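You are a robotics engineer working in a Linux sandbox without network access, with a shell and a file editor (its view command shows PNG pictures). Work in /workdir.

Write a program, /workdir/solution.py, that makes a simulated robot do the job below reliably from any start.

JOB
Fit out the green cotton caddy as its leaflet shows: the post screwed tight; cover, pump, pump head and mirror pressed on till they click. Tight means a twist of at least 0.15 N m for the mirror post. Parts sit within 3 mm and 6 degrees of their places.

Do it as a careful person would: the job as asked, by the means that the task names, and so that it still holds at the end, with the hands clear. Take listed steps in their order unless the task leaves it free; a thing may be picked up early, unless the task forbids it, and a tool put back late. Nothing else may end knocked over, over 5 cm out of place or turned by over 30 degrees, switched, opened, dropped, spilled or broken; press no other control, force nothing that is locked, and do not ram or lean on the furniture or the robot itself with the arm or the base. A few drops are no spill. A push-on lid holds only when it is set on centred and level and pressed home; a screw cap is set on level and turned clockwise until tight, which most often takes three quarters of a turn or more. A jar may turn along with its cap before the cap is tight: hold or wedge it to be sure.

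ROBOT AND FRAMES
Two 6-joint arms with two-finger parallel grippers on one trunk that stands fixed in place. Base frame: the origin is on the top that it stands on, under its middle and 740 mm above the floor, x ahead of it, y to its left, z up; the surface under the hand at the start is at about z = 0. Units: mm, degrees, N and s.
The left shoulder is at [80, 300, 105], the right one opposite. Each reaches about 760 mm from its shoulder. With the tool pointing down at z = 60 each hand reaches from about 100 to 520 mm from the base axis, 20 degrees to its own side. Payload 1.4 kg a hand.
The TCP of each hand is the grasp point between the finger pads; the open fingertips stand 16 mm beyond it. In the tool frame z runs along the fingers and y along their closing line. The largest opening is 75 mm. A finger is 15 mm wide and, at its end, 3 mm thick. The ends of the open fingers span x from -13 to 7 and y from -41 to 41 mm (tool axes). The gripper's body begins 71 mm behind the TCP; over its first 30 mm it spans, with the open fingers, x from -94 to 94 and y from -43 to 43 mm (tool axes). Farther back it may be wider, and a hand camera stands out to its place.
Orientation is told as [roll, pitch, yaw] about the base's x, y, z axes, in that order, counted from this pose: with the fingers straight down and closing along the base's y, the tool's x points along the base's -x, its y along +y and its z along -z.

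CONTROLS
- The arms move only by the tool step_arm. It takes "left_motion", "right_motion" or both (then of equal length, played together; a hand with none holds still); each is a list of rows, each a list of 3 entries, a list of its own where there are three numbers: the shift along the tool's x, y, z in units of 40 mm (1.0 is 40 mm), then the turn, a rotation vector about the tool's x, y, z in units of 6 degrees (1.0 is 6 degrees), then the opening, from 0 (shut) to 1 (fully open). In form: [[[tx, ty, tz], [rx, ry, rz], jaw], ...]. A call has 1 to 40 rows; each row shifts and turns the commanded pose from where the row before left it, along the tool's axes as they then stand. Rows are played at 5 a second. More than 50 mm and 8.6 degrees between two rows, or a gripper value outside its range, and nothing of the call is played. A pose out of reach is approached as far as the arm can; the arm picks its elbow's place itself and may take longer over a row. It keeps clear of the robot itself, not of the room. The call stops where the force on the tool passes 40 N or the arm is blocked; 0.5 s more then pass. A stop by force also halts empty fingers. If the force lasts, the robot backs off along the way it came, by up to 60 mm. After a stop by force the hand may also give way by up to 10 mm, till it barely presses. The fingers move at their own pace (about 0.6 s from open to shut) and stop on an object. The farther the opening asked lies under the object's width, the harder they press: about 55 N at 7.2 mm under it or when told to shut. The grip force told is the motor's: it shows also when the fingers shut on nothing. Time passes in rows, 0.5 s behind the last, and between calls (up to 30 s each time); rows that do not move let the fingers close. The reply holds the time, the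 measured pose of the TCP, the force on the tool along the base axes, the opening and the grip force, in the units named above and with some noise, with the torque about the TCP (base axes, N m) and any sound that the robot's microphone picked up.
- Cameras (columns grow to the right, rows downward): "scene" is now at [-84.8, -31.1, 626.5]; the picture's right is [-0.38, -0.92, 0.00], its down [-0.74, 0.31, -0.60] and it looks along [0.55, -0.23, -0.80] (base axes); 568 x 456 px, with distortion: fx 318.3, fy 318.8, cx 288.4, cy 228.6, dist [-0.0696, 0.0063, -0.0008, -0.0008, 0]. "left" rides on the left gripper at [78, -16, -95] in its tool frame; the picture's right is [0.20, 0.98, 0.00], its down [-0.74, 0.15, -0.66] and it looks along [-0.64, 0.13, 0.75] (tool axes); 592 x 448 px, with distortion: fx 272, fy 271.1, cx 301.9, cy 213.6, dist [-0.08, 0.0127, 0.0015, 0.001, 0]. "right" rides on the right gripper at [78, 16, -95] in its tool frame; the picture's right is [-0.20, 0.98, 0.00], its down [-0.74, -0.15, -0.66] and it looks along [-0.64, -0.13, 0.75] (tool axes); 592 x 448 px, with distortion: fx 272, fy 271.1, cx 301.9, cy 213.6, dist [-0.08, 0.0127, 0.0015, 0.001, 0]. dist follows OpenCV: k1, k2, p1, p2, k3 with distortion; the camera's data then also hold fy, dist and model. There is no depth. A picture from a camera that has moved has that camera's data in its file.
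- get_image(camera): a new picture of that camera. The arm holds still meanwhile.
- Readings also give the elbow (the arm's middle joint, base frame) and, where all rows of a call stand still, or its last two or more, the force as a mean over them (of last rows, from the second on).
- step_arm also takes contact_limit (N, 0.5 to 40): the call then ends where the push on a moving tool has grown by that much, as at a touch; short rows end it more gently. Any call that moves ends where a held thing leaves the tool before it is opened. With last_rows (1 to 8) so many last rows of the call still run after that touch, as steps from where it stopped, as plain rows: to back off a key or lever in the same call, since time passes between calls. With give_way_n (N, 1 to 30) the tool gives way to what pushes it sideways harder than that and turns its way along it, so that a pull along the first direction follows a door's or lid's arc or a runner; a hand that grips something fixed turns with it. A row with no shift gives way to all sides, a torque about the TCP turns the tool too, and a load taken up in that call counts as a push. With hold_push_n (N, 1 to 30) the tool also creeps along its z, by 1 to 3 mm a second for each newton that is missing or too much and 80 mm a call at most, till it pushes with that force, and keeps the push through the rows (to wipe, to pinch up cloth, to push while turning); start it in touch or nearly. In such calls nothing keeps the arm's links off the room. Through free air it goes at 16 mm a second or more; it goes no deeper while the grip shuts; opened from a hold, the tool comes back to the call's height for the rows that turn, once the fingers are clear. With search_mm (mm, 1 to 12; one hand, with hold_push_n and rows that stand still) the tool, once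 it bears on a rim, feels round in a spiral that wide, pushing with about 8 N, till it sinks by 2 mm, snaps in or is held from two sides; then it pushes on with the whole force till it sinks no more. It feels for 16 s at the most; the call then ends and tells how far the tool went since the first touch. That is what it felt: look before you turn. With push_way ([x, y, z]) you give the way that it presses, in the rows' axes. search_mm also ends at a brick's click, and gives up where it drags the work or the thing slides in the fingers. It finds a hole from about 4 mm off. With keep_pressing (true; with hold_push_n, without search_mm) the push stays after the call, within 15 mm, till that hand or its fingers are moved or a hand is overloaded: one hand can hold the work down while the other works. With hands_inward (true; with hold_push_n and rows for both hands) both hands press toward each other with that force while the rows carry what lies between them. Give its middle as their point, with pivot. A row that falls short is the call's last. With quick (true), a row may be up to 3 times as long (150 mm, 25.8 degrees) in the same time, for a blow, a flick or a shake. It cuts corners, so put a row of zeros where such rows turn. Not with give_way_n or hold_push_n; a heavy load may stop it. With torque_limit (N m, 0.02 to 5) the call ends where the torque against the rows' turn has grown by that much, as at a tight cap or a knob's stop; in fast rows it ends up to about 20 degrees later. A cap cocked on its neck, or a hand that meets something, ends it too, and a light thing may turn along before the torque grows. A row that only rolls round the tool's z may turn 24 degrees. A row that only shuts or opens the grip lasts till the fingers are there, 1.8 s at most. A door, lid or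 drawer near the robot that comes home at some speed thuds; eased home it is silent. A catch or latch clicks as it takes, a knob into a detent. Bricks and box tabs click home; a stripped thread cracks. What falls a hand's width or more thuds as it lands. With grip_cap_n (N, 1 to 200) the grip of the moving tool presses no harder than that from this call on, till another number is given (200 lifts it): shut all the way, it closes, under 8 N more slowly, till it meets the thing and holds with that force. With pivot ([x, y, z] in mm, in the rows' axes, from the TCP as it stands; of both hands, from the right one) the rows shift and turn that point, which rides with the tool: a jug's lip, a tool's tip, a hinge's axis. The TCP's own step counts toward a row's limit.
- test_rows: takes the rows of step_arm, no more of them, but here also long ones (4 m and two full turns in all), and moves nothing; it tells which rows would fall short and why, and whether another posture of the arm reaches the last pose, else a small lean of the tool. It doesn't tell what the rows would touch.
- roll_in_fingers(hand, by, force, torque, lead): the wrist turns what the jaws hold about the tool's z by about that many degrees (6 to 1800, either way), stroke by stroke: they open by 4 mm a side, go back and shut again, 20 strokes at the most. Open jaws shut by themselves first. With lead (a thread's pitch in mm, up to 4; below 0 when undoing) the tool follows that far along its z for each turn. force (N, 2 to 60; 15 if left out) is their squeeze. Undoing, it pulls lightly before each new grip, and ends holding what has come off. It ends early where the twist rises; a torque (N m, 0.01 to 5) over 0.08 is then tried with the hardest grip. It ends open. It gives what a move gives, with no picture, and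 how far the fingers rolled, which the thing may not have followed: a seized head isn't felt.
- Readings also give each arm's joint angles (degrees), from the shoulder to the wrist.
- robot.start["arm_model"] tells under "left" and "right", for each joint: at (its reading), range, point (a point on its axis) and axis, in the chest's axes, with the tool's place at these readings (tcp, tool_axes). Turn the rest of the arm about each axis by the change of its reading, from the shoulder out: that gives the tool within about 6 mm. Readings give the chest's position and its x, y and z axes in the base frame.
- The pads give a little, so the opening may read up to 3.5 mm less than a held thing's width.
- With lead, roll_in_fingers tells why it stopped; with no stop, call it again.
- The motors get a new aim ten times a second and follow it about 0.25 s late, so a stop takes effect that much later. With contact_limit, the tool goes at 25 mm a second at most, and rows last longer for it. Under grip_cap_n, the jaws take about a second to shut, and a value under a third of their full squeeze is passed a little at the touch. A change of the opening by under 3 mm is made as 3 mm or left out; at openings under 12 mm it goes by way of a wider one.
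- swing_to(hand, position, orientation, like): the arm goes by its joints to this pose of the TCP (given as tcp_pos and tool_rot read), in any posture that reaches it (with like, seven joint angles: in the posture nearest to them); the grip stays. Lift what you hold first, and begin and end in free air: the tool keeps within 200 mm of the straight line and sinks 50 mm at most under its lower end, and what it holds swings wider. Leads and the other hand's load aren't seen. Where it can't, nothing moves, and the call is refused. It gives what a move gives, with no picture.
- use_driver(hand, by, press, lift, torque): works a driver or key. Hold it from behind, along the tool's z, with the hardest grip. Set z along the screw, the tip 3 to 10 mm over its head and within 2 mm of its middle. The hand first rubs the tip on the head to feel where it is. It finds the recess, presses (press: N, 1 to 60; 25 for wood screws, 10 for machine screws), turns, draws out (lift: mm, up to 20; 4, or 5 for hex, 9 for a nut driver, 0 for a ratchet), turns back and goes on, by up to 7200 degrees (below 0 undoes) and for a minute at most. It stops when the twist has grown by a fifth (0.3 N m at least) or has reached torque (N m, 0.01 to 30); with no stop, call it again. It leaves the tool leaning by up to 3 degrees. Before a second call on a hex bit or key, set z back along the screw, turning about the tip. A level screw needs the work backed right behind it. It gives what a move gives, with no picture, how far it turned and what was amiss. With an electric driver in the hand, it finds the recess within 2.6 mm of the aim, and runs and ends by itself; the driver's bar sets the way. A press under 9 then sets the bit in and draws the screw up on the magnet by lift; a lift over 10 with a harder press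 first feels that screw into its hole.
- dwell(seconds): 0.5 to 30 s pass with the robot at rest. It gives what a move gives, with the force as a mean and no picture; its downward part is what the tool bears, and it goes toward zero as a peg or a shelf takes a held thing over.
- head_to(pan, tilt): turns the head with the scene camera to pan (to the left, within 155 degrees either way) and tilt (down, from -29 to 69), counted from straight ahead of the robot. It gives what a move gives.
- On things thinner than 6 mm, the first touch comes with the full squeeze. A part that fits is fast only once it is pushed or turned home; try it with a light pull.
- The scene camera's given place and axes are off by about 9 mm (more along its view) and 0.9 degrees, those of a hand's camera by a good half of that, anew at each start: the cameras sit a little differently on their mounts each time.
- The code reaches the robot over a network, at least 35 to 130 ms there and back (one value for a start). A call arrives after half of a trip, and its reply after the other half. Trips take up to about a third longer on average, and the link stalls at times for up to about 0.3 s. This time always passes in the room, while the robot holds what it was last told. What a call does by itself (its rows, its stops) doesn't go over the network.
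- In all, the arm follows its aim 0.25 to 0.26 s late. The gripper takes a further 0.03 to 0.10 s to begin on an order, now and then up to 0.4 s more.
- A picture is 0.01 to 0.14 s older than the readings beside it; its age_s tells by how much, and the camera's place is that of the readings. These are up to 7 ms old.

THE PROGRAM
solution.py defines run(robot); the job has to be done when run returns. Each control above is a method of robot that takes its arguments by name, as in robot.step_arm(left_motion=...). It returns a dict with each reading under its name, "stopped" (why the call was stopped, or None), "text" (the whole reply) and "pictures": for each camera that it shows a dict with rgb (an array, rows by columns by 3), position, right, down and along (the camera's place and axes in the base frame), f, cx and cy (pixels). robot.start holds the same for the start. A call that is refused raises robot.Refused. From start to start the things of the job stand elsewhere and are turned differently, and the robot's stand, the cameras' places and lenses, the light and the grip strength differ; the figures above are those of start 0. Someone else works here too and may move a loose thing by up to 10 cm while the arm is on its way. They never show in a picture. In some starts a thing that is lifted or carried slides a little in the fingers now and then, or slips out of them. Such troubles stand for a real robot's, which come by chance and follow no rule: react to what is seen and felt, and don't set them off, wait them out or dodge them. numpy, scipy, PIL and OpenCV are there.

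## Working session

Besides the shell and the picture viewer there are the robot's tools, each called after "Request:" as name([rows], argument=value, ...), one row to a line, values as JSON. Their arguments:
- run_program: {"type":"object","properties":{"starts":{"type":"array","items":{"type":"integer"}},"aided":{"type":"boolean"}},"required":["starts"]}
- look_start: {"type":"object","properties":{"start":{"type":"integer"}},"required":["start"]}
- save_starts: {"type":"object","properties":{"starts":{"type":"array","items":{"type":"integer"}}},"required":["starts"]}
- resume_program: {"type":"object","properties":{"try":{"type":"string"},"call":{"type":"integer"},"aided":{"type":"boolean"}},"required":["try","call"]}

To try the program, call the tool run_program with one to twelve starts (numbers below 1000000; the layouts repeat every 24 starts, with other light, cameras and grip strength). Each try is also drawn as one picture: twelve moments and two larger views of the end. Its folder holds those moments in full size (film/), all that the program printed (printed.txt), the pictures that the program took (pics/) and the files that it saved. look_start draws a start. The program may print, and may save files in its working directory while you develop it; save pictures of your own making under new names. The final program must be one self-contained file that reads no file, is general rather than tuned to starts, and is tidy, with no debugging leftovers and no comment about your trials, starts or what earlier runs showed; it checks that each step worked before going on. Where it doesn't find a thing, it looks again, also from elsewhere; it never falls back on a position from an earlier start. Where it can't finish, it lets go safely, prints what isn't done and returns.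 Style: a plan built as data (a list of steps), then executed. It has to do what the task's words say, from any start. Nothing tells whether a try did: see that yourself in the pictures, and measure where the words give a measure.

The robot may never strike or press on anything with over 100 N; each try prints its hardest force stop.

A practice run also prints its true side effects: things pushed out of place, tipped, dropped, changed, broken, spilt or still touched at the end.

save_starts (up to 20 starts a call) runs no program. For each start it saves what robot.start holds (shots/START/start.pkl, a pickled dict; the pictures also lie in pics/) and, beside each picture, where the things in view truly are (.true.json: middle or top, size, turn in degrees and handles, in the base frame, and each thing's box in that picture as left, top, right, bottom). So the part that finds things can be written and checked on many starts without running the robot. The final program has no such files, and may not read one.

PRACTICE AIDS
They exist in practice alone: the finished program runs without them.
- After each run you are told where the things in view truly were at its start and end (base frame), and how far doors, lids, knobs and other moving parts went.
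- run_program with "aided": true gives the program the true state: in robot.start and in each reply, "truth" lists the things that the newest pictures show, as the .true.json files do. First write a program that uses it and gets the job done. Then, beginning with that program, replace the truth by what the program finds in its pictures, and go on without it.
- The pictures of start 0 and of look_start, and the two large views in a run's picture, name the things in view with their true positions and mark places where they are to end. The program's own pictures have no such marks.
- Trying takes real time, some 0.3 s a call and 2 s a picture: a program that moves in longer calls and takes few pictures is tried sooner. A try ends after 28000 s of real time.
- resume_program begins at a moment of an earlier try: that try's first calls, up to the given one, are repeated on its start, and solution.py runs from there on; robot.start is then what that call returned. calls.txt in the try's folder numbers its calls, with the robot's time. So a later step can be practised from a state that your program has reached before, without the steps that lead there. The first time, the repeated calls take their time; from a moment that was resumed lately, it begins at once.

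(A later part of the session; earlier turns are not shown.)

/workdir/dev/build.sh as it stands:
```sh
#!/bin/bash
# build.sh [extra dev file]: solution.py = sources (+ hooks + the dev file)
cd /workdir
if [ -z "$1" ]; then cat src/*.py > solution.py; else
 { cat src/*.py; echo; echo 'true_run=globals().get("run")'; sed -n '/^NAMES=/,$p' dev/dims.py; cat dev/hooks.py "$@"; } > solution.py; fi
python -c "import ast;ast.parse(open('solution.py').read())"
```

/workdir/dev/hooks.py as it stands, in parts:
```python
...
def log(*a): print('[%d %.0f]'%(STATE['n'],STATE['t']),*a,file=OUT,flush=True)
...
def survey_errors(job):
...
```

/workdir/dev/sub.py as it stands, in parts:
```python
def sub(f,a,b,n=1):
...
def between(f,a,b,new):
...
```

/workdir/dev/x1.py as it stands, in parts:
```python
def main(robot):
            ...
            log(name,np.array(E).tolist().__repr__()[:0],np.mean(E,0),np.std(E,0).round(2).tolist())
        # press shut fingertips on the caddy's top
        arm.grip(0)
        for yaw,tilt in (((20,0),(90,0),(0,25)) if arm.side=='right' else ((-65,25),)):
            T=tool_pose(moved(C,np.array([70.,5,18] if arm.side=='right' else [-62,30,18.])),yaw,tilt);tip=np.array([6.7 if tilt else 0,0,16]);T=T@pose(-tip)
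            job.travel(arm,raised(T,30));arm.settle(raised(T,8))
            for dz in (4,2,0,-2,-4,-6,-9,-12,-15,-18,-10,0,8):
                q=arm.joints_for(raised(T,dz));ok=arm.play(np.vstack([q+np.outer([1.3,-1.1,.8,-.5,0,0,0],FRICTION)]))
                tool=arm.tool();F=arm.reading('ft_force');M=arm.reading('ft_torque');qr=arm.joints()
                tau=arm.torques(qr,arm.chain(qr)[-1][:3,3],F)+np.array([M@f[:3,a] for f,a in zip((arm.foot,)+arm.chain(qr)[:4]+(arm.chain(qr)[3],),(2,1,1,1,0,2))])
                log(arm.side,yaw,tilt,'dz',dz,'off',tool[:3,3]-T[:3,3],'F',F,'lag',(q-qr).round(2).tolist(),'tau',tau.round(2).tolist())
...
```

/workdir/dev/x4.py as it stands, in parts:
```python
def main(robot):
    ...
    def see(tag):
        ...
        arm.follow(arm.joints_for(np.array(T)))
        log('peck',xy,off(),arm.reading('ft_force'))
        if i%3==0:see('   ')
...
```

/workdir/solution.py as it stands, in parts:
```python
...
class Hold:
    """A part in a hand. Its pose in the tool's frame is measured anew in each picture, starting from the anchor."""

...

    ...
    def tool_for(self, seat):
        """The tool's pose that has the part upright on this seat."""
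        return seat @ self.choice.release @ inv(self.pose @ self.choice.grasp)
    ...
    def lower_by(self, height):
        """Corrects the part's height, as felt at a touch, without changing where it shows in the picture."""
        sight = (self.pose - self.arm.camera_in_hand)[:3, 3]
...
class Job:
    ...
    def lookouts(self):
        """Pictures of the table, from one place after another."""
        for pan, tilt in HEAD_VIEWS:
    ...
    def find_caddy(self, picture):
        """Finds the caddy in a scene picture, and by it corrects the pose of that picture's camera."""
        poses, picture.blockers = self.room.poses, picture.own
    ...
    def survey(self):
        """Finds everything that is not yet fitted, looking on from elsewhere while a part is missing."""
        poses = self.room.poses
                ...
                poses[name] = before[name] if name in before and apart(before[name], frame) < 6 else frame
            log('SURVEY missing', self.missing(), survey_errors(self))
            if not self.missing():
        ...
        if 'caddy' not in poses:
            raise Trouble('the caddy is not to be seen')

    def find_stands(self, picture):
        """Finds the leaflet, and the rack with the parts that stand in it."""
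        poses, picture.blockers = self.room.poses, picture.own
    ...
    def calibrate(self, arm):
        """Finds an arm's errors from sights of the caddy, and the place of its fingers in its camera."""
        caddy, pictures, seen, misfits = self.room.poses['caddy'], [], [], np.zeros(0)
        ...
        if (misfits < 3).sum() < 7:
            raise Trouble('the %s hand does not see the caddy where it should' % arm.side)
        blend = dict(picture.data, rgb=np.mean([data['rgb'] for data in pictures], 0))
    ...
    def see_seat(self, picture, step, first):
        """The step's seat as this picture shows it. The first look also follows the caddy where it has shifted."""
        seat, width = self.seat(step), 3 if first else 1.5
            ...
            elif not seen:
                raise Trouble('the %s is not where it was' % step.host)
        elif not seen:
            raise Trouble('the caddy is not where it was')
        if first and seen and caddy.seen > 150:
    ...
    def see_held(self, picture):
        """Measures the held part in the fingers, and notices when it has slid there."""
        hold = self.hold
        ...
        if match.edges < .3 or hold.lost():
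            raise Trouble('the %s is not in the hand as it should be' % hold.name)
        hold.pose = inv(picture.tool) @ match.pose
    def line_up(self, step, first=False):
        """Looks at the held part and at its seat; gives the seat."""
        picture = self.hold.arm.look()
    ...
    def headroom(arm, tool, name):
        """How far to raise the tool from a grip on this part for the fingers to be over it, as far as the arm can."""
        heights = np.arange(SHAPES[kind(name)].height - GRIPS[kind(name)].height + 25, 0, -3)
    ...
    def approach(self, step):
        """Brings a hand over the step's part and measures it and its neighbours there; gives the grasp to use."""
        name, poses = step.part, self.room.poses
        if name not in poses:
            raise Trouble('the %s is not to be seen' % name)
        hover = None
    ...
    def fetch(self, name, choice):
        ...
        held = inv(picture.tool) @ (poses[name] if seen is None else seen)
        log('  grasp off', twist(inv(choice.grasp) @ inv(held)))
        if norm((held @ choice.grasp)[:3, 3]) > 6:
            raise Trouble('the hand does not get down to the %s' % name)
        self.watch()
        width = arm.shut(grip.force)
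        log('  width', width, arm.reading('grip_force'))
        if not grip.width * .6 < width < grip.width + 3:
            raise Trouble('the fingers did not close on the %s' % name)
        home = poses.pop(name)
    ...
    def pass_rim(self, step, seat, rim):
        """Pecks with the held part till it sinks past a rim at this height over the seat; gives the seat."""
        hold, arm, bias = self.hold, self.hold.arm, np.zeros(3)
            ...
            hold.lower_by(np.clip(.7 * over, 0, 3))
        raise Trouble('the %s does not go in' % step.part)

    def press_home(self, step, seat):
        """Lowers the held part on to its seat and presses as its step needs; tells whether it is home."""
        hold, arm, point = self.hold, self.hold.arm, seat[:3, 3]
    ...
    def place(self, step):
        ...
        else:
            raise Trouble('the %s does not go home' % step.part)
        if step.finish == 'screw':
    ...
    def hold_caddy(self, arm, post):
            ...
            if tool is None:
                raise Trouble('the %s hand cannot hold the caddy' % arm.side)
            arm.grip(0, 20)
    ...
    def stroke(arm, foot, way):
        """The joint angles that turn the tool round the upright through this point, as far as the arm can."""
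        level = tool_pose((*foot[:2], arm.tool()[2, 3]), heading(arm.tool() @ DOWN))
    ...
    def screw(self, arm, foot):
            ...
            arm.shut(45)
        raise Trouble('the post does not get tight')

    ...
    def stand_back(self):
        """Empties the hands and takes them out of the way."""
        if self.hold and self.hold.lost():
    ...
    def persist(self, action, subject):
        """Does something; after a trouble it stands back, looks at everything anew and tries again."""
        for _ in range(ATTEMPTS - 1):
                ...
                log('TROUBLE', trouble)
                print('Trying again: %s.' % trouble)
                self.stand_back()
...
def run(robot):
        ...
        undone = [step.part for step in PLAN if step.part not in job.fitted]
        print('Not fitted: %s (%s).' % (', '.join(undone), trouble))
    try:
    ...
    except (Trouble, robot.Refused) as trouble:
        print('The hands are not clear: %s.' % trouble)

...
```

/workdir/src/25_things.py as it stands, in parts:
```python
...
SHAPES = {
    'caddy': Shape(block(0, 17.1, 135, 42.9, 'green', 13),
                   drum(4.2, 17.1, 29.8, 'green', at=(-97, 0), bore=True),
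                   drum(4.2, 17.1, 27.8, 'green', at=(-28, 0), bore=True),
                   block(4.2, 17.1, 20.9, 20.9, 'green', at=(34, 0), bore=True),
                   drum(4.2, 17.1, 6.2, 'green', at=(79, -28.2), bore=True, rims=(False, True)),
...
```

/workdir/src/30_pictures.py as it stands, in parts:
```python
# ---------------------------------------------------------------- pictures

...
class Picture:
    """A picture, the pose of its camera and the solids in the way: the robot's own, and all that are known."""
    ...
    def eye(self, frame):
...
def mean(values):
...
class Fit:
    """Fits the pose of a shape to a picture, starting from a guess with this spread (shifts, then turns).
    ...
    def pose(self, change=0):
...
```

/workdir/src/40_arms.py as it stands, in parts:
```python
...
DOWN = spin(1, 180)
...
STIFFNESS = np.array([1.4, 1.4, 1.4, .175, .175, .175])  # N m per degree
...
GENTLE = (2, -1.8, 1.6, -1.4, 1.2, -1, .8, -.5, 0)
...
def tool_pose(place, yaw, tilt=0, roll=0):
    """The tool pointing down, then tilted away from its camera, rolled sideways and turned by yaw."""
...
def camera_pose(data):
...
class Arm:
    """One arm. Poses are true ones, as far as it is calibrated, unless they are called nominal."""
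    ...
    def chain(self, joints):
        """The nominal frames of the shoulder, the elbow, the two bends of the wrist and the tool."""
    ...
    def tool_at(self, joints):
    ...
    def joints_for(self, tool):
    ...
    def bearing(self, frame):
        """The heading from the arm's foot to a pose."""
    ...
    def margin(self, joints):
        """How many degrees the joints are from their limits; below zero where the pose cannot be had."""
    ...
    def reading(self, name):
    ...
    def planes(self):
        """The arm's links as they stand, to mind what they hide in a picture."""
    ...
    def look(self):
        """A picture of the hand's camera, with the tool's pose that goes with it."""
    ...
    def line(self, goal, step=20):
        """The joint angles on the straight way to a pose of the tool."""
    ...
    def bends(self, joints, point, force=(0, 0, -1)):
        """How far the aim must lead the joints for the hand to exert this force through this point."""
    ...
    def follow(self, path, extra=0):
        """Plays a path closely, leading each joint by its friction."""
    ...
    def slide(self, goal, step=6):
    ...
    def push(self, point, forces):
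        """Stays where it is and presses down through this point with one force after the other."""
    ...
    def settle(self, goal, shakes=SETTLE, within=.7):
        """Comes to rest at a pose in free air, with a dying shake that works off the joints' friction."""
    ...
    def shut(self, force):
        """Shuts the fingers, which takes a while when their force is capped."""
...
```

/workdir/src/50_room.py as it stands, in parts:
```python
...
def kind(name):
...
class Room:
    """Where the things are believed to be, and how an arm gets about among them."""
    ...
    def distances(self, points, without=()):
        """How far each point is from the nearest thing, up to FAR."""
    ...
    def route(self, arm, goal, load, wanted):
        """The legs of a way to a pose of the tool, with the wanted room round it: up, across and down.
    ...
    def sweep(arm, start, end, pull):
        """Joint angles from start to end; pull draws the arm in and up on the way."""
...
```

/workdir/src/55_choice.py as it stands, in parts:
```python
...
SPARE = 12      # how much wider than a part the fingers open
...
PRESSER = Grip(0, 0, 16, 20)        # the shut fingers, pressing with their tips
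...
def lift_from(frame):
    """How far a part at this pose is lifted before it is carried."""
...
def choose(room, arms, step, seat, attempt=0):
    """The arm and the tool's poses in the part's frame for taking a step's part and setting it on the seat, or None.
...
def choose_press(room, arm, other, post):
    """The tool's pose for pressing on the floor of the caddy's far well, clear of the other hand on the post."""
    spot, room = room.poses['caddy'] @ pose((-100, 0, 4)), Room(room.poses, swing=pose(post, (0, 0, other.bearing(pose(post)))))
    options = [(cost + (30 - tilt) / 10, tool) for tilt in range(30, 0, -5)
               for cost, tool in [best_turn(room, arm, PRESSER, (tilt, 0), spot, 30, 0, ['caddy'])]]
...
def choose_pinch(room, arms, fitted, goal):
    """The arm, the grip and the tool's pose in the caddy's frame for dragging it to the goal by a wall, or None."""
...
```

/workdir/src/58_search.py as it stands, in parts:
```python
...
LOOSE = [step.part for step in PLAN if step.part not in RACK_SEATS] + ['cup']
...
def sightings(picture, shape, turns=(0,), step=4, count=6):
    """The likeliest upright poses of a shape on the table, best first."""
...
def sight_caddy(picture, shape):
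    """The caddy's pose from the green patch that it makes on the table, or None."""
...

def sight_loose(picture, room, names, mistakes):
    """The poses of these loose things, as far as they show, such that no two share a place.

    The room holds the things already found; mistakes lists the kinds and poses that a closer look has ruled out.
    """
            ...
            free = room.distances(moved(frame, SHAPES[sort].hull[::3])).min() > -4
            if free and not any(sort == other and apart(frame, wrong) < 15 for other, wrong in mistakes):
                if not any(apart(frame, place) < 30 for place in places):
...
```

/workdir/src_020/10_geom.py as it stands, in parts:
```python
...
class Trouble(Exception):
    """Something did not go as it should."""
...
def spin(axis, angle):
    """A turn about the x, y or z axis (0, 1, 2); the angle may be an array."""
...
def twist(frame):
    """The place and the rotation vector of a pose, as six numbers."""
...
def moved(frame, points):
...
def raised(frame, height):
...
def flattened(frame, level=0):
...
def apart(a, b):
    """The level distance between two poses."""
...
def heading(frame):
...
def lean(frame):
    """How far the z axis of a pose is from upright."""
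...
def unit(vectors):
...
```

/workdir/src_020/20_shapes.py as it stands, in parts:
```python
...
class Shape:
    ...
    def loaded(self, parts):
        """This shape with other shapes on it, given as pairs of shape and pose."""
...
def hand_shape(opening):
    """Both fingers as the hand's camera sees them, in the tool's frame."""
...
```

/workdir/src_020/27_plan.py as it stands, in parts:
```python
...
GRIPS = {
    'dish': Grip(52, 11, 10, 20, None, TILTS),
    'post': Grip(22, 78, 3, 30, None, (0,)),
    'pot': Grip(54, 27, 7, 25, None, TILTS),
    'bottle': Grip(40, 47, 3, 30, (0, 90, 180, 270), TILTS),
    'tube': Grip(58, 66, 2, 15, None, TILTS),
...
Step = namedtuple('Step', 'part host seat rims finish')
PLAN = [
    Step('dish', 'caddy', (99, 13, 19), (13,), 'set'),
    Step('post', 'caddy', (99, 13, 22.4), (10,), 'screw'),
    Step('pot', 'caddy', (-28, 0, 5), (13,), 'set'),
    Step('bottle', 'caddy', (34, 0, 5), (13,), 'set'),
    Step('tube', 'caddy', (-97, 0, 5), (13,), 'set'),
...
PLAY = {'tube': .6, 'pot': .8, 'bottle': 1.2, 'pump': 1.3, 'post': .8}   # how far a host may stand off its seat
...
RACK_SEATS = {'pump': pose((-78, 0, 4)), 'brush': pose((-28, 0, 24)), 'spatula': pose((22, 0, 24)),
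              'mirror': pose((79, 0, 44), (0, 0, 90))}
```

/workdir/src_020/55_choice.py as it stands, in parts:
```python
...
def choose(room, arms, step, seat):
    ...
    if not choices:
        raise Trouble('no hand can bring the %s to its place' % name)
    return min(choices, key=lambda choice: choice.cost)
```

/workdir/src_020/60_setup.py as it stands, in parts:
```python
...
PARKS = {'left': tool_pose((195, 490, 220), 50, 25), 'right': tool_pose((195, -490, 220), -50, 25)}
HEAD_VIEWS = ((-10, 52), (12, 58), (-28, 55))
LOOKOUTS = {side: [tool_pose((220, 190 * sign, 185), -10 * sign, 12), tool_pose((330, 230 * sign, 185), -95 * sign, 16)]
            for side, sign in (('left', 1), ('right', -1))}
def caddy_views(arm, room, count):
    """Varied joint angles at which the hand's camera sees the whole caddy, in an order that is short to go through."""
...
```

```bash
cd /workdir; cat > src/70_job.py <<'E'
# ---------------------------------------------------------------- the job

ATTEMPTS = 6
PECKS = (0, 0, 0, .7, -.7, 0, 1.4, -1.4, 0, .7, -.7, 2.1, -2.1, 0, 1.4, -1.4)   # side steps while feeling for a way in
FORCES = {'press': (8, 12, 16, 20, 25, 30, 35), 'set': (3, 6, 9), 'screw': (0, 3)}
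TIGHT = .24     # N m


class Hold:
    """A part in a hand. Its pose in the tool's frame is measured anew in each picture, starting from the anchor."""

    def __init__(self, name, choice, anchor, home):
        self.name, self.choice, self.arm, self.home = name, choice, choice.arm, home
        self.grip, self.shape = GRIPS[kind(name)], SHAPES[kind(name)]
        self.anchor = self.pose = anchor

    def lost(self):
        return self.arm.reading('width') < self.grip.width * .6

    def foot(self):
        return (self.arm.tool() @ self.pose)[:3, 3]

    def tool_for(self, seat):
        """The tool's pose that has the part upright on this seat."""
        return seat @ self.choice.release @ inv(self.pose @ self.choice.grasp)

    def seated(self, seat):
        """The part's pose once it stands on this seat."""
        return seat @ self.choice.release @ inv(self.choice.grasp)

    def load(self):
        return moved(self.pose, self.shape.hull)

    def lower_by(self, height):
        """Corrects the part's height, as felt at a touch, without changing where it shows in the picture."""
        sight = (self.pose - self.arm.camera_in_hand)[:3, 3]
        shift = pose(-height * sight / (sight @ self.pose[:3, 2]))
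        self.anchor, self.pose = shift @ self.pose, shift @ self.pose


class Job:
    def __init__(self, robot):
        self.robot, self.room, self.first_poses = robot, Room(), {}
        self.arms = {side: Arm(robot, side) for side in ('right', 'left')}
        self.scene_error, self.scene_gain, self.calibrated = np.eye(4), None, False
        self.fitted, self.misses, self.hold, self.attempt = [], [], None, 0

    def travel(self, arm, goal, load=None, wanted=16, room=None):
        for leg in (room or self.room).route(arm, goal, load, wanted):
            arm.play(leg)

    def park(self, arm):
        if apart(arm.tool(), PARKS[arm.side]) > 50:
            self.travel(arm, PARKS[arm.side], wanted=25)
        if not arm.aim_known:
            arm.settle(PARKS[arm.side], within=2)

    # ---- getting ready

    def get_ready(self):
        for arm in self.arms.values():
            start = arm.tool()
            lifted = tool_pose(start[:3, 3] + [20, 0, 85], heading(start @ DOWN), 25)
            arm.play(arm.line(raised(start, 15)))
            arm.play(arm.line(lifted))
            arm.play(Room.sweep(arm, arm.joints_for(lifted), arm.joints_for(PARKS[arm.side]), 0))
        self.survey()
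        for arm in self.arms.values():
            self.persist(self.calibrate, arm)
        self.calibrated = True
        if self.missing():
            self.survey()

    def calibrate(self, arm):
        """Finds an arm's errors from sights of the caddy, and the place of its fingers in its camera."""
        caddy, pictures, seen, misfits = self.room.poses['caddy'], [], [], np.zeros(0)
        arm.grip(75)
        for joints in caddy_views(arm, self.room, 10):
            self.travel(arm, arm.tool_at(joints), wanted=20 if seen else 35)
            arm.settle(arm.tool_at(joints), within=2)
            picture, guess = arm.look(), caddy
            arm.mounts.append(twist(inv(arm.chain(arm.joints())[-1]) @ camera_pose(picture.data)))
            for spread in [[8, 8, 8, 3, 3, 3]] * (2 if len(seen) < 3 else 0) + [[4, 4, 4, 1.5, 1.5, 1.5]]:
                match = self.measure(picture, 'caddy', spread, guess, picture.camera)
                guess = match.pose
            if match.edges > .6 and match.seen > 150:
                pictures.append(picture.data)
                seen.append(inv(picture.camera) @ match.pose)
                misfits = arm.calibrate(pictures, seen, caddy)
        self.park(arm)
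        log(arm.side, 'misfits', misfits)
        if (misfits < 3).sum() < 7:
            raise Trouble('the %s hand does not see the caddy where it should' % arm.side)
        blend = dict(picture.data, rgb=np.mean([data['rgb'] for data in pictures], 0))
        fingers = Fit(Picture(blend, np.eye(4), picture.gain), hand_shape(75), inv(arm.camera_in_hand),
                      [1.5, 1.5, 2, .1, .1, .1]).match()
        log('  fingers', twist(fingers.pose @ arm.camera_in_hand), np.round(fingers[1:], 2).tolist())
        arm.camera_in_hand = inv(fingers.pose)

    # ---- finding the things

    def missing(self):
        return [step for step in PLAN if step.part not in self.room.poses]

    def overview(self):
        data = self.robot.get_image(camera='scene')['pictures']['scene']
        picture = Picture(data, camera_pose(data) @ self.scene_error, self.scene_gain)
        picture.own = np.vstack([arm.planes() for arm in self.arms.values()])
        self.scene_gain = picture.gain
        return picture

    def lookouts(self):
        """Pictures of the table, from one place after another."""
        for pan, tilt in HEAD_VIEWS:
            self.robot.head_to(pan=pan, tilt=tilt)
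            picture = self.overview()
            if self.find_caddy(picture):
                self.scene_error = inv(camera_pose(picture.data)) @ picture.camera
                yield picture
        for arm in self.arms.values() if self.calibrated else ():
            for lookout in LOOKOUTS[arm.side]:
                self.travel(arm, lookout, wanted=40)
                yield arm.look()
            self.park(arm)

    def survey(self):
        """Finds everything that is not yet fitted, looking on from elsewhere while a part is missing."""
        poses = self.room.poses
        loose = [name for name in LOOSE if name not in self.fitted]
        before = {name: poses.pop(name) for name in loose if name in poses}
        mistakes = [(name, frame) for name, frame in self.misses
                    if sum(name == other and apart(frame, again) < 15 for other, again in self.misses) > 1]
        for picture in self.lookouts():
            self.find_stands(picture)
            picture.blockers = np.vstack([picture.own, self.room.blockers()])
            for name, frame in sight_loose(picture, self.room, [n for n in loose if n not in poses], mistakes).items():
                poses[name] = before[name] if name in before and apart(before[name], frame) < 6 else frame
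            for step in self.missing():
                self.find_on_seat(picture, step)
            log('SURVEY missing', [step.part for step in self.missing()], survey_errors(self))
            if not self.missing():
                break
        if 'caddy' not in poses:
            raise Trouble('the caddy is not to be seen')
        self.first_poses = dict(poses, **self.first_poses)

    def find_caddy(self, picture):
        """Finds the caddy in a scene picture, and by it corrects the pose of that picture's camera."""
        poses, picture.blockers = self.room.poses, picture.own
        parts = [(SHAPES[kind(name)], inv(poses['caddy']) @ poses[name]) for name in self.fitted]
        found = sight_caddy(picture, SHAPES['caddy'].loaded(parts))
        if found is not None:
            known = poses.setdefault('caddy', flattened(found))
            if apart(found, known) > 6 or abs(heading(inv(known) @ found)) > 2:
                self.move_caddy(flattened(found))
            picture.camera = poses['caddy'] @ inv(found) @ picture.camera
        return found is not None

    def find_stands(self, picture):
        """Finds the leaflet, and the rack with the parts that stand in it."""
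        poses, picture.blockers = self.room.poses, picture.own
        stored = {name: seat for name, seat in RACK_SEATS.items() if name not in self.fitted}
        rack = SHAPES['rack'].loaded([(SHAPES[name], seat) for name, seat in stored.items()])
        for name, shape, turns, step, contents in (('leaflet', SHAPES['leaflet'], np.arange(-12, 13, 6), 10, {}),
                                                   ('rack', rack, np.arange(-36, 37, 8), 6, stored)):
            if not poses.keys() >= {name, *contents}:
                found = sightings(picture, shape, turns, step, 3)
                if found and found[0].merit > 1.1:
                    poses[name] = found[0].pose
                if name in poses:
                    poses.update({part: poses[name] @ seat for part, seat in contents.items()})

    def find_on_seat(self, picture, step):
        """Looks whether a part that has left the fingers stands on its seat."""
        if step.host in self.fitted + ['caddy'] and step.part in self.first_poses:
            seat = self.seat(step)
            match = self.measure(picture, step.part, [1, 1, 3, 0, 0, 0], seat)
            log('  on seat', step.part, twist(inv(seat) @ match.pose), np.round(match[1:], 2).tolist())
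            if match.edges > .4 and match.colour > .4 and match.seen > 20:
                self.room.poses[step.part] = match.pose
                if step.finish in ('set', 'slide') and (match.pose - seat)[2, 3] < 4:
                    self.fitted.append(step.part)

    def watch(self):
        """Makes sure that nothing has been moved since the last survey."""
        picture = self.overview()
        for name in [name for name in ['caddy'] + LOOSE if name in self.room.poses and name not in self.fitted]:
            match = self.measure(picture, name, [3, 3, 0, 0, 0, 10 * (name == 'bottle')])
            if match.share > .5 and (match.edges < .5 if name == 'caddy' else match.edges < .33 and match.bare > .3):
                log('  WATCH', name, np.round(match[1:], 2).tolist())
                raise Trouble('the %s has been moved' % name)

    # ---- measuring

    def measure(self, picture, name, spread, guess=None, about=None):
        """Fits a thing to a picture, minding what stands in front of it."""
        guess = self.room.poses[name] if guess is None else guess
        blockers = [picture.own, self.room.blockers([name])]
        if self.hold and self.hold.name != name:
            blockers.append(self.hold.shape.opaque @ inv(picture.tool @ self.hold.pose))
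        picture.blockers = np.vstack(blockers)
        return Fit(picture, SHAPES[kind(name)], guess, spread, about).match()

    def move_caddy(self, frame):
        change = frame @ inv(self.room.poses['caddy'])
        for name in ['caddy'] + self.fitted:
            self.room.poses[name] = change @ self.room.poses[name]

    def seat(self, step):
        return pose(moved(self.room.poses[step.host], step.seat), (0, 0, heading(self.room.poses['caddy'])))

    def see_seat(self, picture, step, first):
        """The step's seat as this picture shows it. The first look also follows the caddy where it has shifted."""
        seat, width = self.seat(step), 3 if first else 1.5
        caddy = self.measure(picture, 'caddy', [width, width, .7, .2, .2, width / 3], about=flattened(seat))
        log('  caddy', twist(inv(seat) @ caddy.pose @ inv(self.room.poses['caddy']) @ seat), np.round(caddy[1:], 2).tolist())
        seen = caddy.edges > .35 and caddy.seen > 60
        shift = caddy.pose @ inv(self.room.poses['caddy']) if seen else np.eye(4)
        if step.host != 'caddy':
            play, guess = PLAY[step.host] + (not seen), shift @ self.room.poses[step.host]
            host = self.measure(picture, step.host, [play, play, .5, .5, .5, .5], guess, shift @ seat)
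            log('  host', twist(inv(shift @ seat) @ host.pose @ inv(guess) @ shift @ seat), np.round(host[1:], 2).tolist())
            if host.edges > .35 and host.seen > 20:
                shift = host.pose @ inv(guess) @ shift
            elif not seen:
                raise Trouble('the %s is not where it was' % step.host)
        elif not seen:
            raise Trouble('the caddy is not where it was')
        if first and seen and caddy.seen > 150:
            self.move_caddy(flattened(caddy.pose))
        return flattened(shift @ seat, (shift @ seat)[2, 3])

    def see_part(self, picture, name, width, least):
        """Measures a part where it stands; gives the match, or None if less than this share of its edges shows."""
        frame, leaning = self.room.poses[name], 4 * (name in ('brush', 'spatula'))
        flat = name != 'cup' and GRIPS[kind(name)].turns is not None
        turns = (0, -30, 30) if name == 'bottle' and width > 3 else (0,)
        match = max((self.measure(picture, name, [width, width, .6, leaning, leaning, 1.5 * width * flat],
                                  frame @ spin(2, turn)) for turn in turns), key=lambda match: match.edges)
        log('  part', name, twist(inv(frame) @ match.pose), np.round(match[1:], 2).tolist())
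        if match.edges > least and match.seen > 30:
            self.room.poses[name] = raised(match.pose, frame[2, 3] - match.pose[2, 3])
            return match

    def see_held(self, picture):
        """Measures the held part in the fingers, and notices when it has slid there."""
        hold = self.hold
        guess = picture.tool @ hold.anchor
        about = guess @ pose((0, 0, hold.grip.height), (0, 0, heading(hold.choice.grasp @ DOWN)))
        edge_on = hold.grip.width < 6
        match, slid = (self.measure(picture, hold.name, spread, guess, about)
                       for spread in ([1, .5, .6, 1.2, 2.5, 1], [3, .7, .6 if edge_on else 6, 2, 8, 1]))
        log('  held', twist(inv(about) @ match.pose @ inv(guess) @ about), np.round(match[1:3], 2).tolist(), 'wide', twist(inv(about) @ slid.pose @ inv(guess) @ about), round(slid.edges, 2), hold.arm.reading('width'))
        if slid.edges > match.edges + .1:
            log('  SLID')
            match, hold.anchor = slid, inv(picture.tool) @ slid.pose
        if match.edges < .3 or hold.lost():
            raise Trouble('the %s is not in the hand as it should be' % hold.name)
        hold.pose = inv(picture.tool) @ match.pose

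    def line_up(self, step, first=False):
        """Looks at the held part and at its seat; gives the seat."""
        picture = self.hold.arm.look()
        self.see_held(picture)
        return self.see_seat(picture, step, first)

    def inspect(self, arm, step):
        """Looks whether a part that was let go sits on its seat."""
        picture = arm.look()
        seat = self.see_seat(picture, step, True)
        guess = pose((seat - self.seat(step))[:3, 3]) @ self.room.poses[step.part]
        match = self.measure(picture, step.part, [1, 1, 3, 1.5, 1.5, 1], guess)
        log('  seated', twist(inv(guess) @ match.pose), np.round(match[1:], 2).tolist())
        if match.edges < .28 or (match.pose - guess)[2, 3] > 4.5:
            self.fitted.remove(step.part)
            del self.room.poses[step.part]
            raise Trouble('the %s does not sit in its place' % step.part)

    # ---- handling

    @staticmethod
    def headroom(arm, tool, name):
        """How far to raise the tool from a grip on this part for the fingers to be over it, as far as the arm can."""
        heights = np.arange(SHAPES[kind(name)].height - GRIPS[kind(name)].height + 25, 0, -3)
        return next((h for h in heights if arm.margin(arm.joints_for(raised(tool, h))) > 2.5), 0)

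    def approach(self, step, seat):
        """Brings a hand over the step's part and measures it and its neighbours there; gives the grasp to use."""
        name, poses, hover = step.part, self.room.poses, None
        arms = [self.arms['right']] if step.finish == 'screw' else self.arms.values()
        for _ in range(3):
            choice = choose(self.room, arms, step, seat, self.attempt)
            if choice is None:
                raise Trouble('no hand can bring the %s to its place' % name)
            log('STEP' if hover is None else ' replan', step.part, choice.arm.side, 'tilt', round(lean(choice.grasp @ DOWN)), 'cost', round(choice.cost, 1))
            arm, grasp = choice.arm, poses[name] @ choice.grasp
            if hover is not None and apart(hover, grasp) < 8 and norm(twist(inv(hover) @ grasp)[3:]) < 8:
                break
            for other in self.arms.values():
                if other is not arm:
                    self.park(other)
            arm.grip(GRIPS[kind(name)].width + SPARE)
            hover = raised(grasp, self.headroom(arm, grasp, name))
            self.travel(arm, hover)
            if not self.attempt:
                self.watch()
            picture = arm.look()
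            for other in LOOSE + list(RACK_SEATS):
                if other in poses and other not in self.fitted + [name] and apart(poses[other], grasp) < 120:
                    self.see_part(picture, other, 3, .5)
            if not (self.see_part(picture, name, 5, .33) or self.see_part(picture, name, 12, .45)):
                if name not in self.fitted:
                    self.misses.append((kind(name), poses.pop(name)))
                raise Trouble('the %s is not where it was' % name)
        return choice

    def grasp(self, name, choice):
        """Lowers the hand round a part, looking as it goes, and shuts the fingers on it."""
        arm, grip, poses, short = choice.arm, GRIPS[kind(name)], self.room.poses, np.zeros(3)
        arm.slide(raised(poses[name] @ choice.grasp, self.headroom(arm, poses[name] @ choice.grasp, name) - 8))
        above = self.see_part(arm.look(), name, 1.5, .4)
        for _ in range(2):
            arm.slide(pose(np.clip(short, -6, 6)) @ poses[name] @ choice.grasp)
            picture = arm.look()
            match = self.see_part(picture, name, 1.5, .4 if grip.width > 6 or not above else above.edges - .12)
            frame = match.pose if match else poses[name]
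            short = (frame @ choice.grasp - picture.tool)[:3, 3]
            log('  grasp off', twist(inv(frame @ choice.grasp) @ picture.tool))
            if norm(short) < 3:
                break
        if norm(short) > 6:
            raise Trouble('the hand does not get down to the %s' % name)
        if not self.attempt:
            self.watch()
        width, held = arm.shut(grip.force), inv(picture.tool) @ frame
        log('  width', width, arm.reading('grip_force'))
        if not grip.width * .6 < width < grip.width + 3:
            raise Trouble('the fingers did not close on the %s' % name)
        self.hold = Hold(name, choice, pose((0, -(held @ [0, 0, grip.height, 1])[1], 0)) @ held, poses.pop(name))

    def lift(self):
        arm = self.hold.arm
        arm.slide(raised(arm.tool_at(arm.target), lift_from(self.hold.home)), 10)
        self.see_held(arm.look())

    def pass_rim(self, step, seat, rim):
        """Pecks with the held part till it sinks past a rim at this height over the seat; gives the seat."""
        hold, arm, bias = self.hold, self.hold.arm, np.zeros(3)
        aim = hold.tool_for(seat)
        arm.slide(raised(aim, rim + 4), 4)
        seat = self.line_up(step)
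        log('  at', rim, 0, hold.foot() - seat[:3, 3])
        for number, aside in enumerate(PECKS):
            aim = pose(aside * unit(aim[:3, 0] * [1, 1, 0])) @ hold.tool_for(seat)
            clear = raised(arm.tool(), max(0, rim + 2 - (hold.foot() - seat[:3, 3])[2]))
            arm.follow(arm.joints_for(np.array([clear] + [pose(bias + [0, 0, rim + z]) @ aim for z in (5, 5, 3)])))
            free = hold.foot() - seat[:3, 3]
            bias[:2] = np.clip(bias[:2] - .7 * (arm.tool() @ hold.pose - aim @ hold.pose)[:2, 3], -2, 2)
            arm.follow(arm.joints_for(np.array([pose(bias + [0, 0, rim + z]) @ aim for z in (2, 1, -1, -3, -5, -7)])))
            seat = self.line_up(step)
            over = (hold.foot() - seat[:3, 3])[2] - rim
            log('  at', rim, number + 1, hold.foot() - seat[:3, 3], 'free', free, 'bias', bias, arm.reading('ft_force'))
            if over < -2.5:
                return seat
            hold.lower_by(np.clip(.7 * over, 0, 3))
        raise Trouble('the %s does not go in' % step.part)

    def press_home(self, step, seat):
        """Lowers the held part on to its seat and presses as its step needs; tells whether it is home."""
        hold, arm, point = self.hold, self.hold.arm, seat[:3, 3]
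        if step.finish == 'slide':
            arm.slide(raised(hold.tool_for(seat), step.rims[0] - 14), 4)
            return True
        arm.slide(hold.tool_for(seat), 4)
        for force in FORCES[step.finish]:
            arm.push(point, [force] * 3)
            short = (hold.foot() - point)[2]
            log('  push', force, hold.foot() - point, arm.reading('ft_force'))
            home = {'press': arm.clicked, 'screw': short < 5.5,
                    'set': short < 2.5 or force == FORCES['set'][-1] and short < step.rims[-1] - 6}[step.finish]
            if home:
                break
        arm.push(point, [0] * 2)
        log('  low', hold.foot() - point)
        return home

    def place(self, step):
        """Takes the held part to its seat and sets or presses it in."""
        hold, arm = self.hold, self.hold.arm
        self.travel(arm, raised(hold.tool_for(self.seat(step)), step.rims[0] + 16), hold.load(), wanted=12)
        seat, arm.clicked = self.line_up(step, True), False
        for rim in step.rims:
            seat = self.pass_rim(step, seat, rim)
        for _ in range(3):
            if self.press_home(step, seat):
                hold.home = hold.seated(self.seat(step))
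                return self.fitted.append(step.part)
            over = (hold.foot() - seat[:3, 3])[2] - step.rims[-1]
            hold.lower_by(over * (abs(over) < 4))
            seat = self.pass_rim(step, seat, step.rims[-1])
        raise Trouble('the %s does not go home' % step.part)

    def let_go(self, spare=7):
        """Opens the fingers round the held part, which stands at its home, and lifts the hand off it."""
        hold, arm = self.hold, self.hold.arm
        arm.play(arm.joints()[None])
        arm.grip(hold.grip.width + spare)
        self.room.poses[hold.name], self.hold = hold.home, None
        arm.slide(raised(arm.tool(), self.headroom(arm, arm.tool(), hold.name)), 8)

    def hold_caddy(self, arm, post):
        """Sets the shut fingers into the caddy's far well and presses on its floor."""
        tool, room = choose_press(self.room, arm, self.hold.arm, post)
        if tool is None:
            raise Trouble('the %s hand cannot hold the caddy' % arm.side)
        arm.grip(0, PRESSER.force)
        self.travel(arm, raised(tool, 30), room=room)
        arm.slide(tool)
        arm.push(moved(tool, [0, 0, PRESSER.depth]), [4, 8, 10, 10])
        log('  holding', lean(tool @ DOWN), heading(tool @ DOWN), arm.reading('ft_force'))

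    @staticmethod
    def stroke(arm, foot, way):
        """The joint angles that turn the tool round the upright through this point, as far as the arm can."""
        level = tool_pose((*foot[:2], arm.tool()[2, 3]), heading(arm.tool() @ DOWN))
        path = arm.joints_for(level @ spin(2, way * np.arange(0, 250, 6)))
        return path[:np.argmax(np.r_[arm.margin(path), 0][1:] < 4) + 1]

    def screw(self, foot):
        """Turns the held post clockwise, stroke by stroke, until the wrist bends under the twist."""
        arm = self.hold.arm
        self.hold_caddy(self.arms['left'], foot)
        for number in range(14):
            path = self.stroke(arm, foot, 1)
            for part in np.array_split(path, 1 + len(path) // 11):
                part = np.vstack([part, part[-1:]])
                arm.follow(part, 3 * arm.bends(part, foot))
                log('  turn', number, 'z', round(arm.tool()[2, 3], 1), 'twist', round((arm.target - arm.joints())[5] * STIFFNESS[5], 2), arm.reading('ft_torque') * 100)
                if (arm.target - arm.joints())[5] * STIFFNESS[5] > TIGHT:
                    return
            arm.play(arm.joints()[None])
            arm.grip(40)
            arm.follow(self.stroke(arm, foot, -1))
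            arm.settle(arm.tool_at(arm.target), GENTLE, 2)
            arm.shut(45)
        raise Trouble('the post does not get tight')

    def do(self, step):
        """Carries out a step of the plan, or what is left of it after a trouble."""
        name = step.part
        if name in self.fitted and step.finish != 'screw':
            return
        if name not in self.room.poses:
            raise Trouble('the %s is not to be seen' % name)
        if self.strayed('caddy'):
            self.drag_caddy_back()
        if self.strayed(name) and not choose(self.room, self.arms.values(), step, self.seat(step)):
            self.bring_back(name)
        choice = self.approach(step, self.seat(step))
        self.grasp(name, choice)
        if name not in self.fitted:
            self.lift()
            self.place(step)
        if step.finish == 'screw':
            self.screw(self.hold.foot())
            self.stand_back()
        else:
            self.let_go()
        if step.finish in ('set', 'slide'):
            self.inspect(choice.arm, step)

    # ---- when something goes wrong

    def strayed(self, name):
        return name not in self.fitted and apart(self.room.poses[name], self.first_poses[name]) > 25

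    def drag_caddy_back(self):
        """Draws the caddy by the wall of a free well to where it first stood, if the way there is free."""
        poses, goal = self.room.poses, self.first_poses['caddy']
        way = np.vstack([moved(frame, SHAPES['caddy'].hull[::2]) for frame in between(poses['caddy'], goal, 10, 3)])
        pinch = choose_pinch(self.room, self.arms.values(), self.fitted, goal)
        log('DRAG', twist(inv(poses['caddy']) @ goal), pinch and pinch[0].side, self.room.distances(way, ['caddy'] + self.fitted).min())
        if pinch is None or self.room.distances(way, ['caddy'] + self.fitted).min() < 2:
            return
        arm, grip, tool = pinch
        self.stand_back()
        arm.grip(grip.width + SPARE)
        self.travel(arm, raised(poses['caddy'] @ tool, 30))
        self.see_seat(arm.look(), Step('wall', 'caddy', tool[:3, 3], (), None), True)
        arm.slide(poses['caddy'] @ tool)
        if arm.shut(grip.force) < grip.width * .6:
            raise Trouble('the fingers did not close on the caddy')
        arm.slide(goal @ tool, 8)
        arm.grip(grip.width + SPARE)
        self.move_caddy(goal)
        self.stand_back()
        self.survey()

    def bring_back(self, name):
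        """Returns a part to where it first stood, from a place where the hand that has to fit it cannot take it."""
        home = self.first_poses[name]
        if self.room.distances(moved(home, SHAPES[kind(name)].hull), [name]).min() > 3:
            self.grasp(name, self.approach(Step(name, None, None, (6,), 'set'), home))
            self.lift()
            self.hold.home = self.hold.seated(home)
            self.put_down()

    def put_down(self):
        """Sets the held part down at its home."""
        hold, arm = self.hold, self.hold.arm
        tool, lift = hold.home @ inv(hold.pose), lift_from(hold.home)
        self.travel(arm, raised(tool, lift), hold.load(), wanted=12)
        arm.settle(raised(tool, lift - 8), GENTLE)
        arm.slide(tool, 4)
        self.let_go(SPARE)

    def stand_back(self):
        """Empties the hands and takes them out of the way."""
        if self.hold and self.hold.name in self.fitted:
            self.let_go()
        elif self.hold and not self.hold.lost():
            self.put_down()
        self.hold = None
        for arm in self.arms.values():
            if arm.opening == 0 and arm.reading('width') > 2:
                arm.grip(arm.reading('width') + SPARE)
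            self.park(arm)

    def persist(self, action, subject):
        """Does something; after a trouble it stands back, looks at everything anew and tries again."""
        for self.attempt in range(ATTEMPTS):
            try:
                if self.attempt:
                    self.stand_back()
                    self.survey()
                return action(subject)
            except Trouble as trouble:
                log('TROUBLE', trouble)
                if self.attempt == ATTEMPTS - 1:
                    raise
                print('Trying again: %s.' % trouble)


def run(robot):
    job, undone = Job(robot), list(PLAN)
    try:
        job.get_ready()
        while undone:
            job.persist(job.do, undone[0])
            del undone[0]
    except (Trouble, robot.Refused) as trouble:
        print('Not fitted: %s (%s).' % (', '.join(step.part for step in undone), trouble))
    try:
        job.stand_back()
    except (Trouble, robot.Refused) as trouble:
        print('The hands are not clear: %s.' % trouble)
E
python - <<'E'
exec(open('/workdir/dev/sub.py').read())
sub('55_choice.py',"""    spot, room = room.poses['caddy'] @ pose((-100, 0, 4)), Room(room.poses, swing=pose(post, (0, 0, other.bearing(pose(post)))))
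""","""    spot = room.poses['caddy'] @ pose((-100, 0, 4))
    room = Room(room.poses, swing=pose(post, (0, 0, other.bearing(pose(post)))))
""")
E
cat dev/sub.py; dev/build.sh dev/x3.py && echo ok
```

```text
def sub(f,a,b,n=1):
    f='/workdir/'+f;s=open(f).read(); assert a in s,(f,a); open(f,'w').write(s.replace(a,b,n))
def between(f,a,b,new):
    f='/workdir/'+f;s=open(f).read();i=s.index(a);j=s.index(b,i) if b else len(s);open(f,'w').write(s[:i]+new+s[j:])
okTraceback (most recent call last):
  File "<stdin>", line 2, in <module>
  File "<string>", line 2, in sub
FileNotFoundError: [Errno 2] No such file or directory: '/workdir/55_choice.py'
```

```bash
cd /workdir; python - <<'E'
exec(open('/workdir/dev/sub.py').read())
sub('src/55_choice.py',"""    spot, room = room.poses['caddy'] @ pose((-100, 0, 4)), Room(room.poses, swing=pose(post, (0, 0, other.bearing(pose(post)))))
""","""    spot = room.poses['caddy'] @ pose((-100, 0, 4))
    room = Room(room.poses, swing=pose(post, (0, 0, other.bearing(pose(post)))))
""")
f='src/70_job.py'
sub(f,"""        mistakes = [(name, frame) for name, frame in self.misses
                    if sum(name == other and apart(frame, again) < 15 for other, again in self.misses) > 1]
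""","")
sub(f,"""            for name, frame in sight_loose(picture, self.room, [n for n in loose if n not in poses], mistakes).items():
                poses[name] = before[name] if name in before and apart(before[name], frame) < 6 else frame
            for step in self.missing():
                self.find_on_seat(picture, step)
""","""            wanted = [name for name in loose if name not in poses]
            for name, frame in sight_loose(picture, self.room, wanted, self.ruled_out).items():
                poses[name] = before[name] if name in before and apart(before[name], frame) < 6 else frame
            for step in self.missing():
                if step.part in self.first_poses and PLAN.index(step) == len(self.fitted):
                    self.find_on_seat(picture, step)
""")
sub(f,"""    def overview(self):""","""    def ruled_out(self, name, frame):
        \"\"\"Whether a hand has twice looked in vain for such a part at this pose.\"\"\"
        return sum(kind(name) == kind(other) and apart(frame, wrong) < 15 for other, wrong in self.misses) > 1

    def overview(self):""")
sub(f,"""                if name in poses:
                    poses.update({part: poses[name] @ seat for part, seat in contents.items()})
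""","""                for part, seat in contents.items() if name in poses else ():
                    if not self.ruled_out(part, poses[name] @ seat):
                        poses[part] = poses[name] @ seat
""")
between(f,"        if step.host in self.fitted + ['caddy'] and step.part in self.first_poses:","    def watch(self)","""        seat = self.seat(step)
        match = self.measure(picture, step.part, [1, 1, 3, 0, 0, 0], seat)
        log('  on seat', step.part, twist(inv(seat) @ match.pose), np.round(match[1:], 2).tolist())
        if match.edges > .4 and match.colour > .4 and match.seen > 20 and not self.ruled_out(step.part, seat):
            self.room.poses[step.part] = match.pose
            if step.finish in ('set', 'slide') and (match.pose - seat)[2, 3] < 4:
                self.fitted.append(step.part)

""")
sub(f,"self.misses.append((kind(name), poses.pop(name)))","self.misses.append((name, poses.pop(name)))")
sub(f,"""    def screw(self, foot):
        \"\"\"Turns the held post clockwise, stroke by stroke, until the wrist bends under the twist.\"\"\"
        arm = self.hold.arm
""","""    def screw(self):
        \"\"\"Turns the held post clockwise, stroke by stroke, until the wrist bends under the twist.\"\"\"
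        arm, foot = self.hold.arm, self.hold.home[:3, 3]
""")
sub(f,"self.screw(self.hold.foot())","self.screw()")
f='src/58_search.py'
sub(f,"def sight_loose(picture, room, names, mistakes):","def sight_loose(picture, room, names, ruled_out):")
sub(f,"mistakes lists the kinds and poses that a closer look has ruled out.","ruled_out tells which poses a closer look has shown to be wrong.")
sub(f,"if free and not any(sort == other and apart(frame, wrong) < 15 for other, wrong in mistakes):","if free and not ruled_out(sort, frame):")
E
dev/build.sh dev/x3.py && echo ok
```

```text
ok
```

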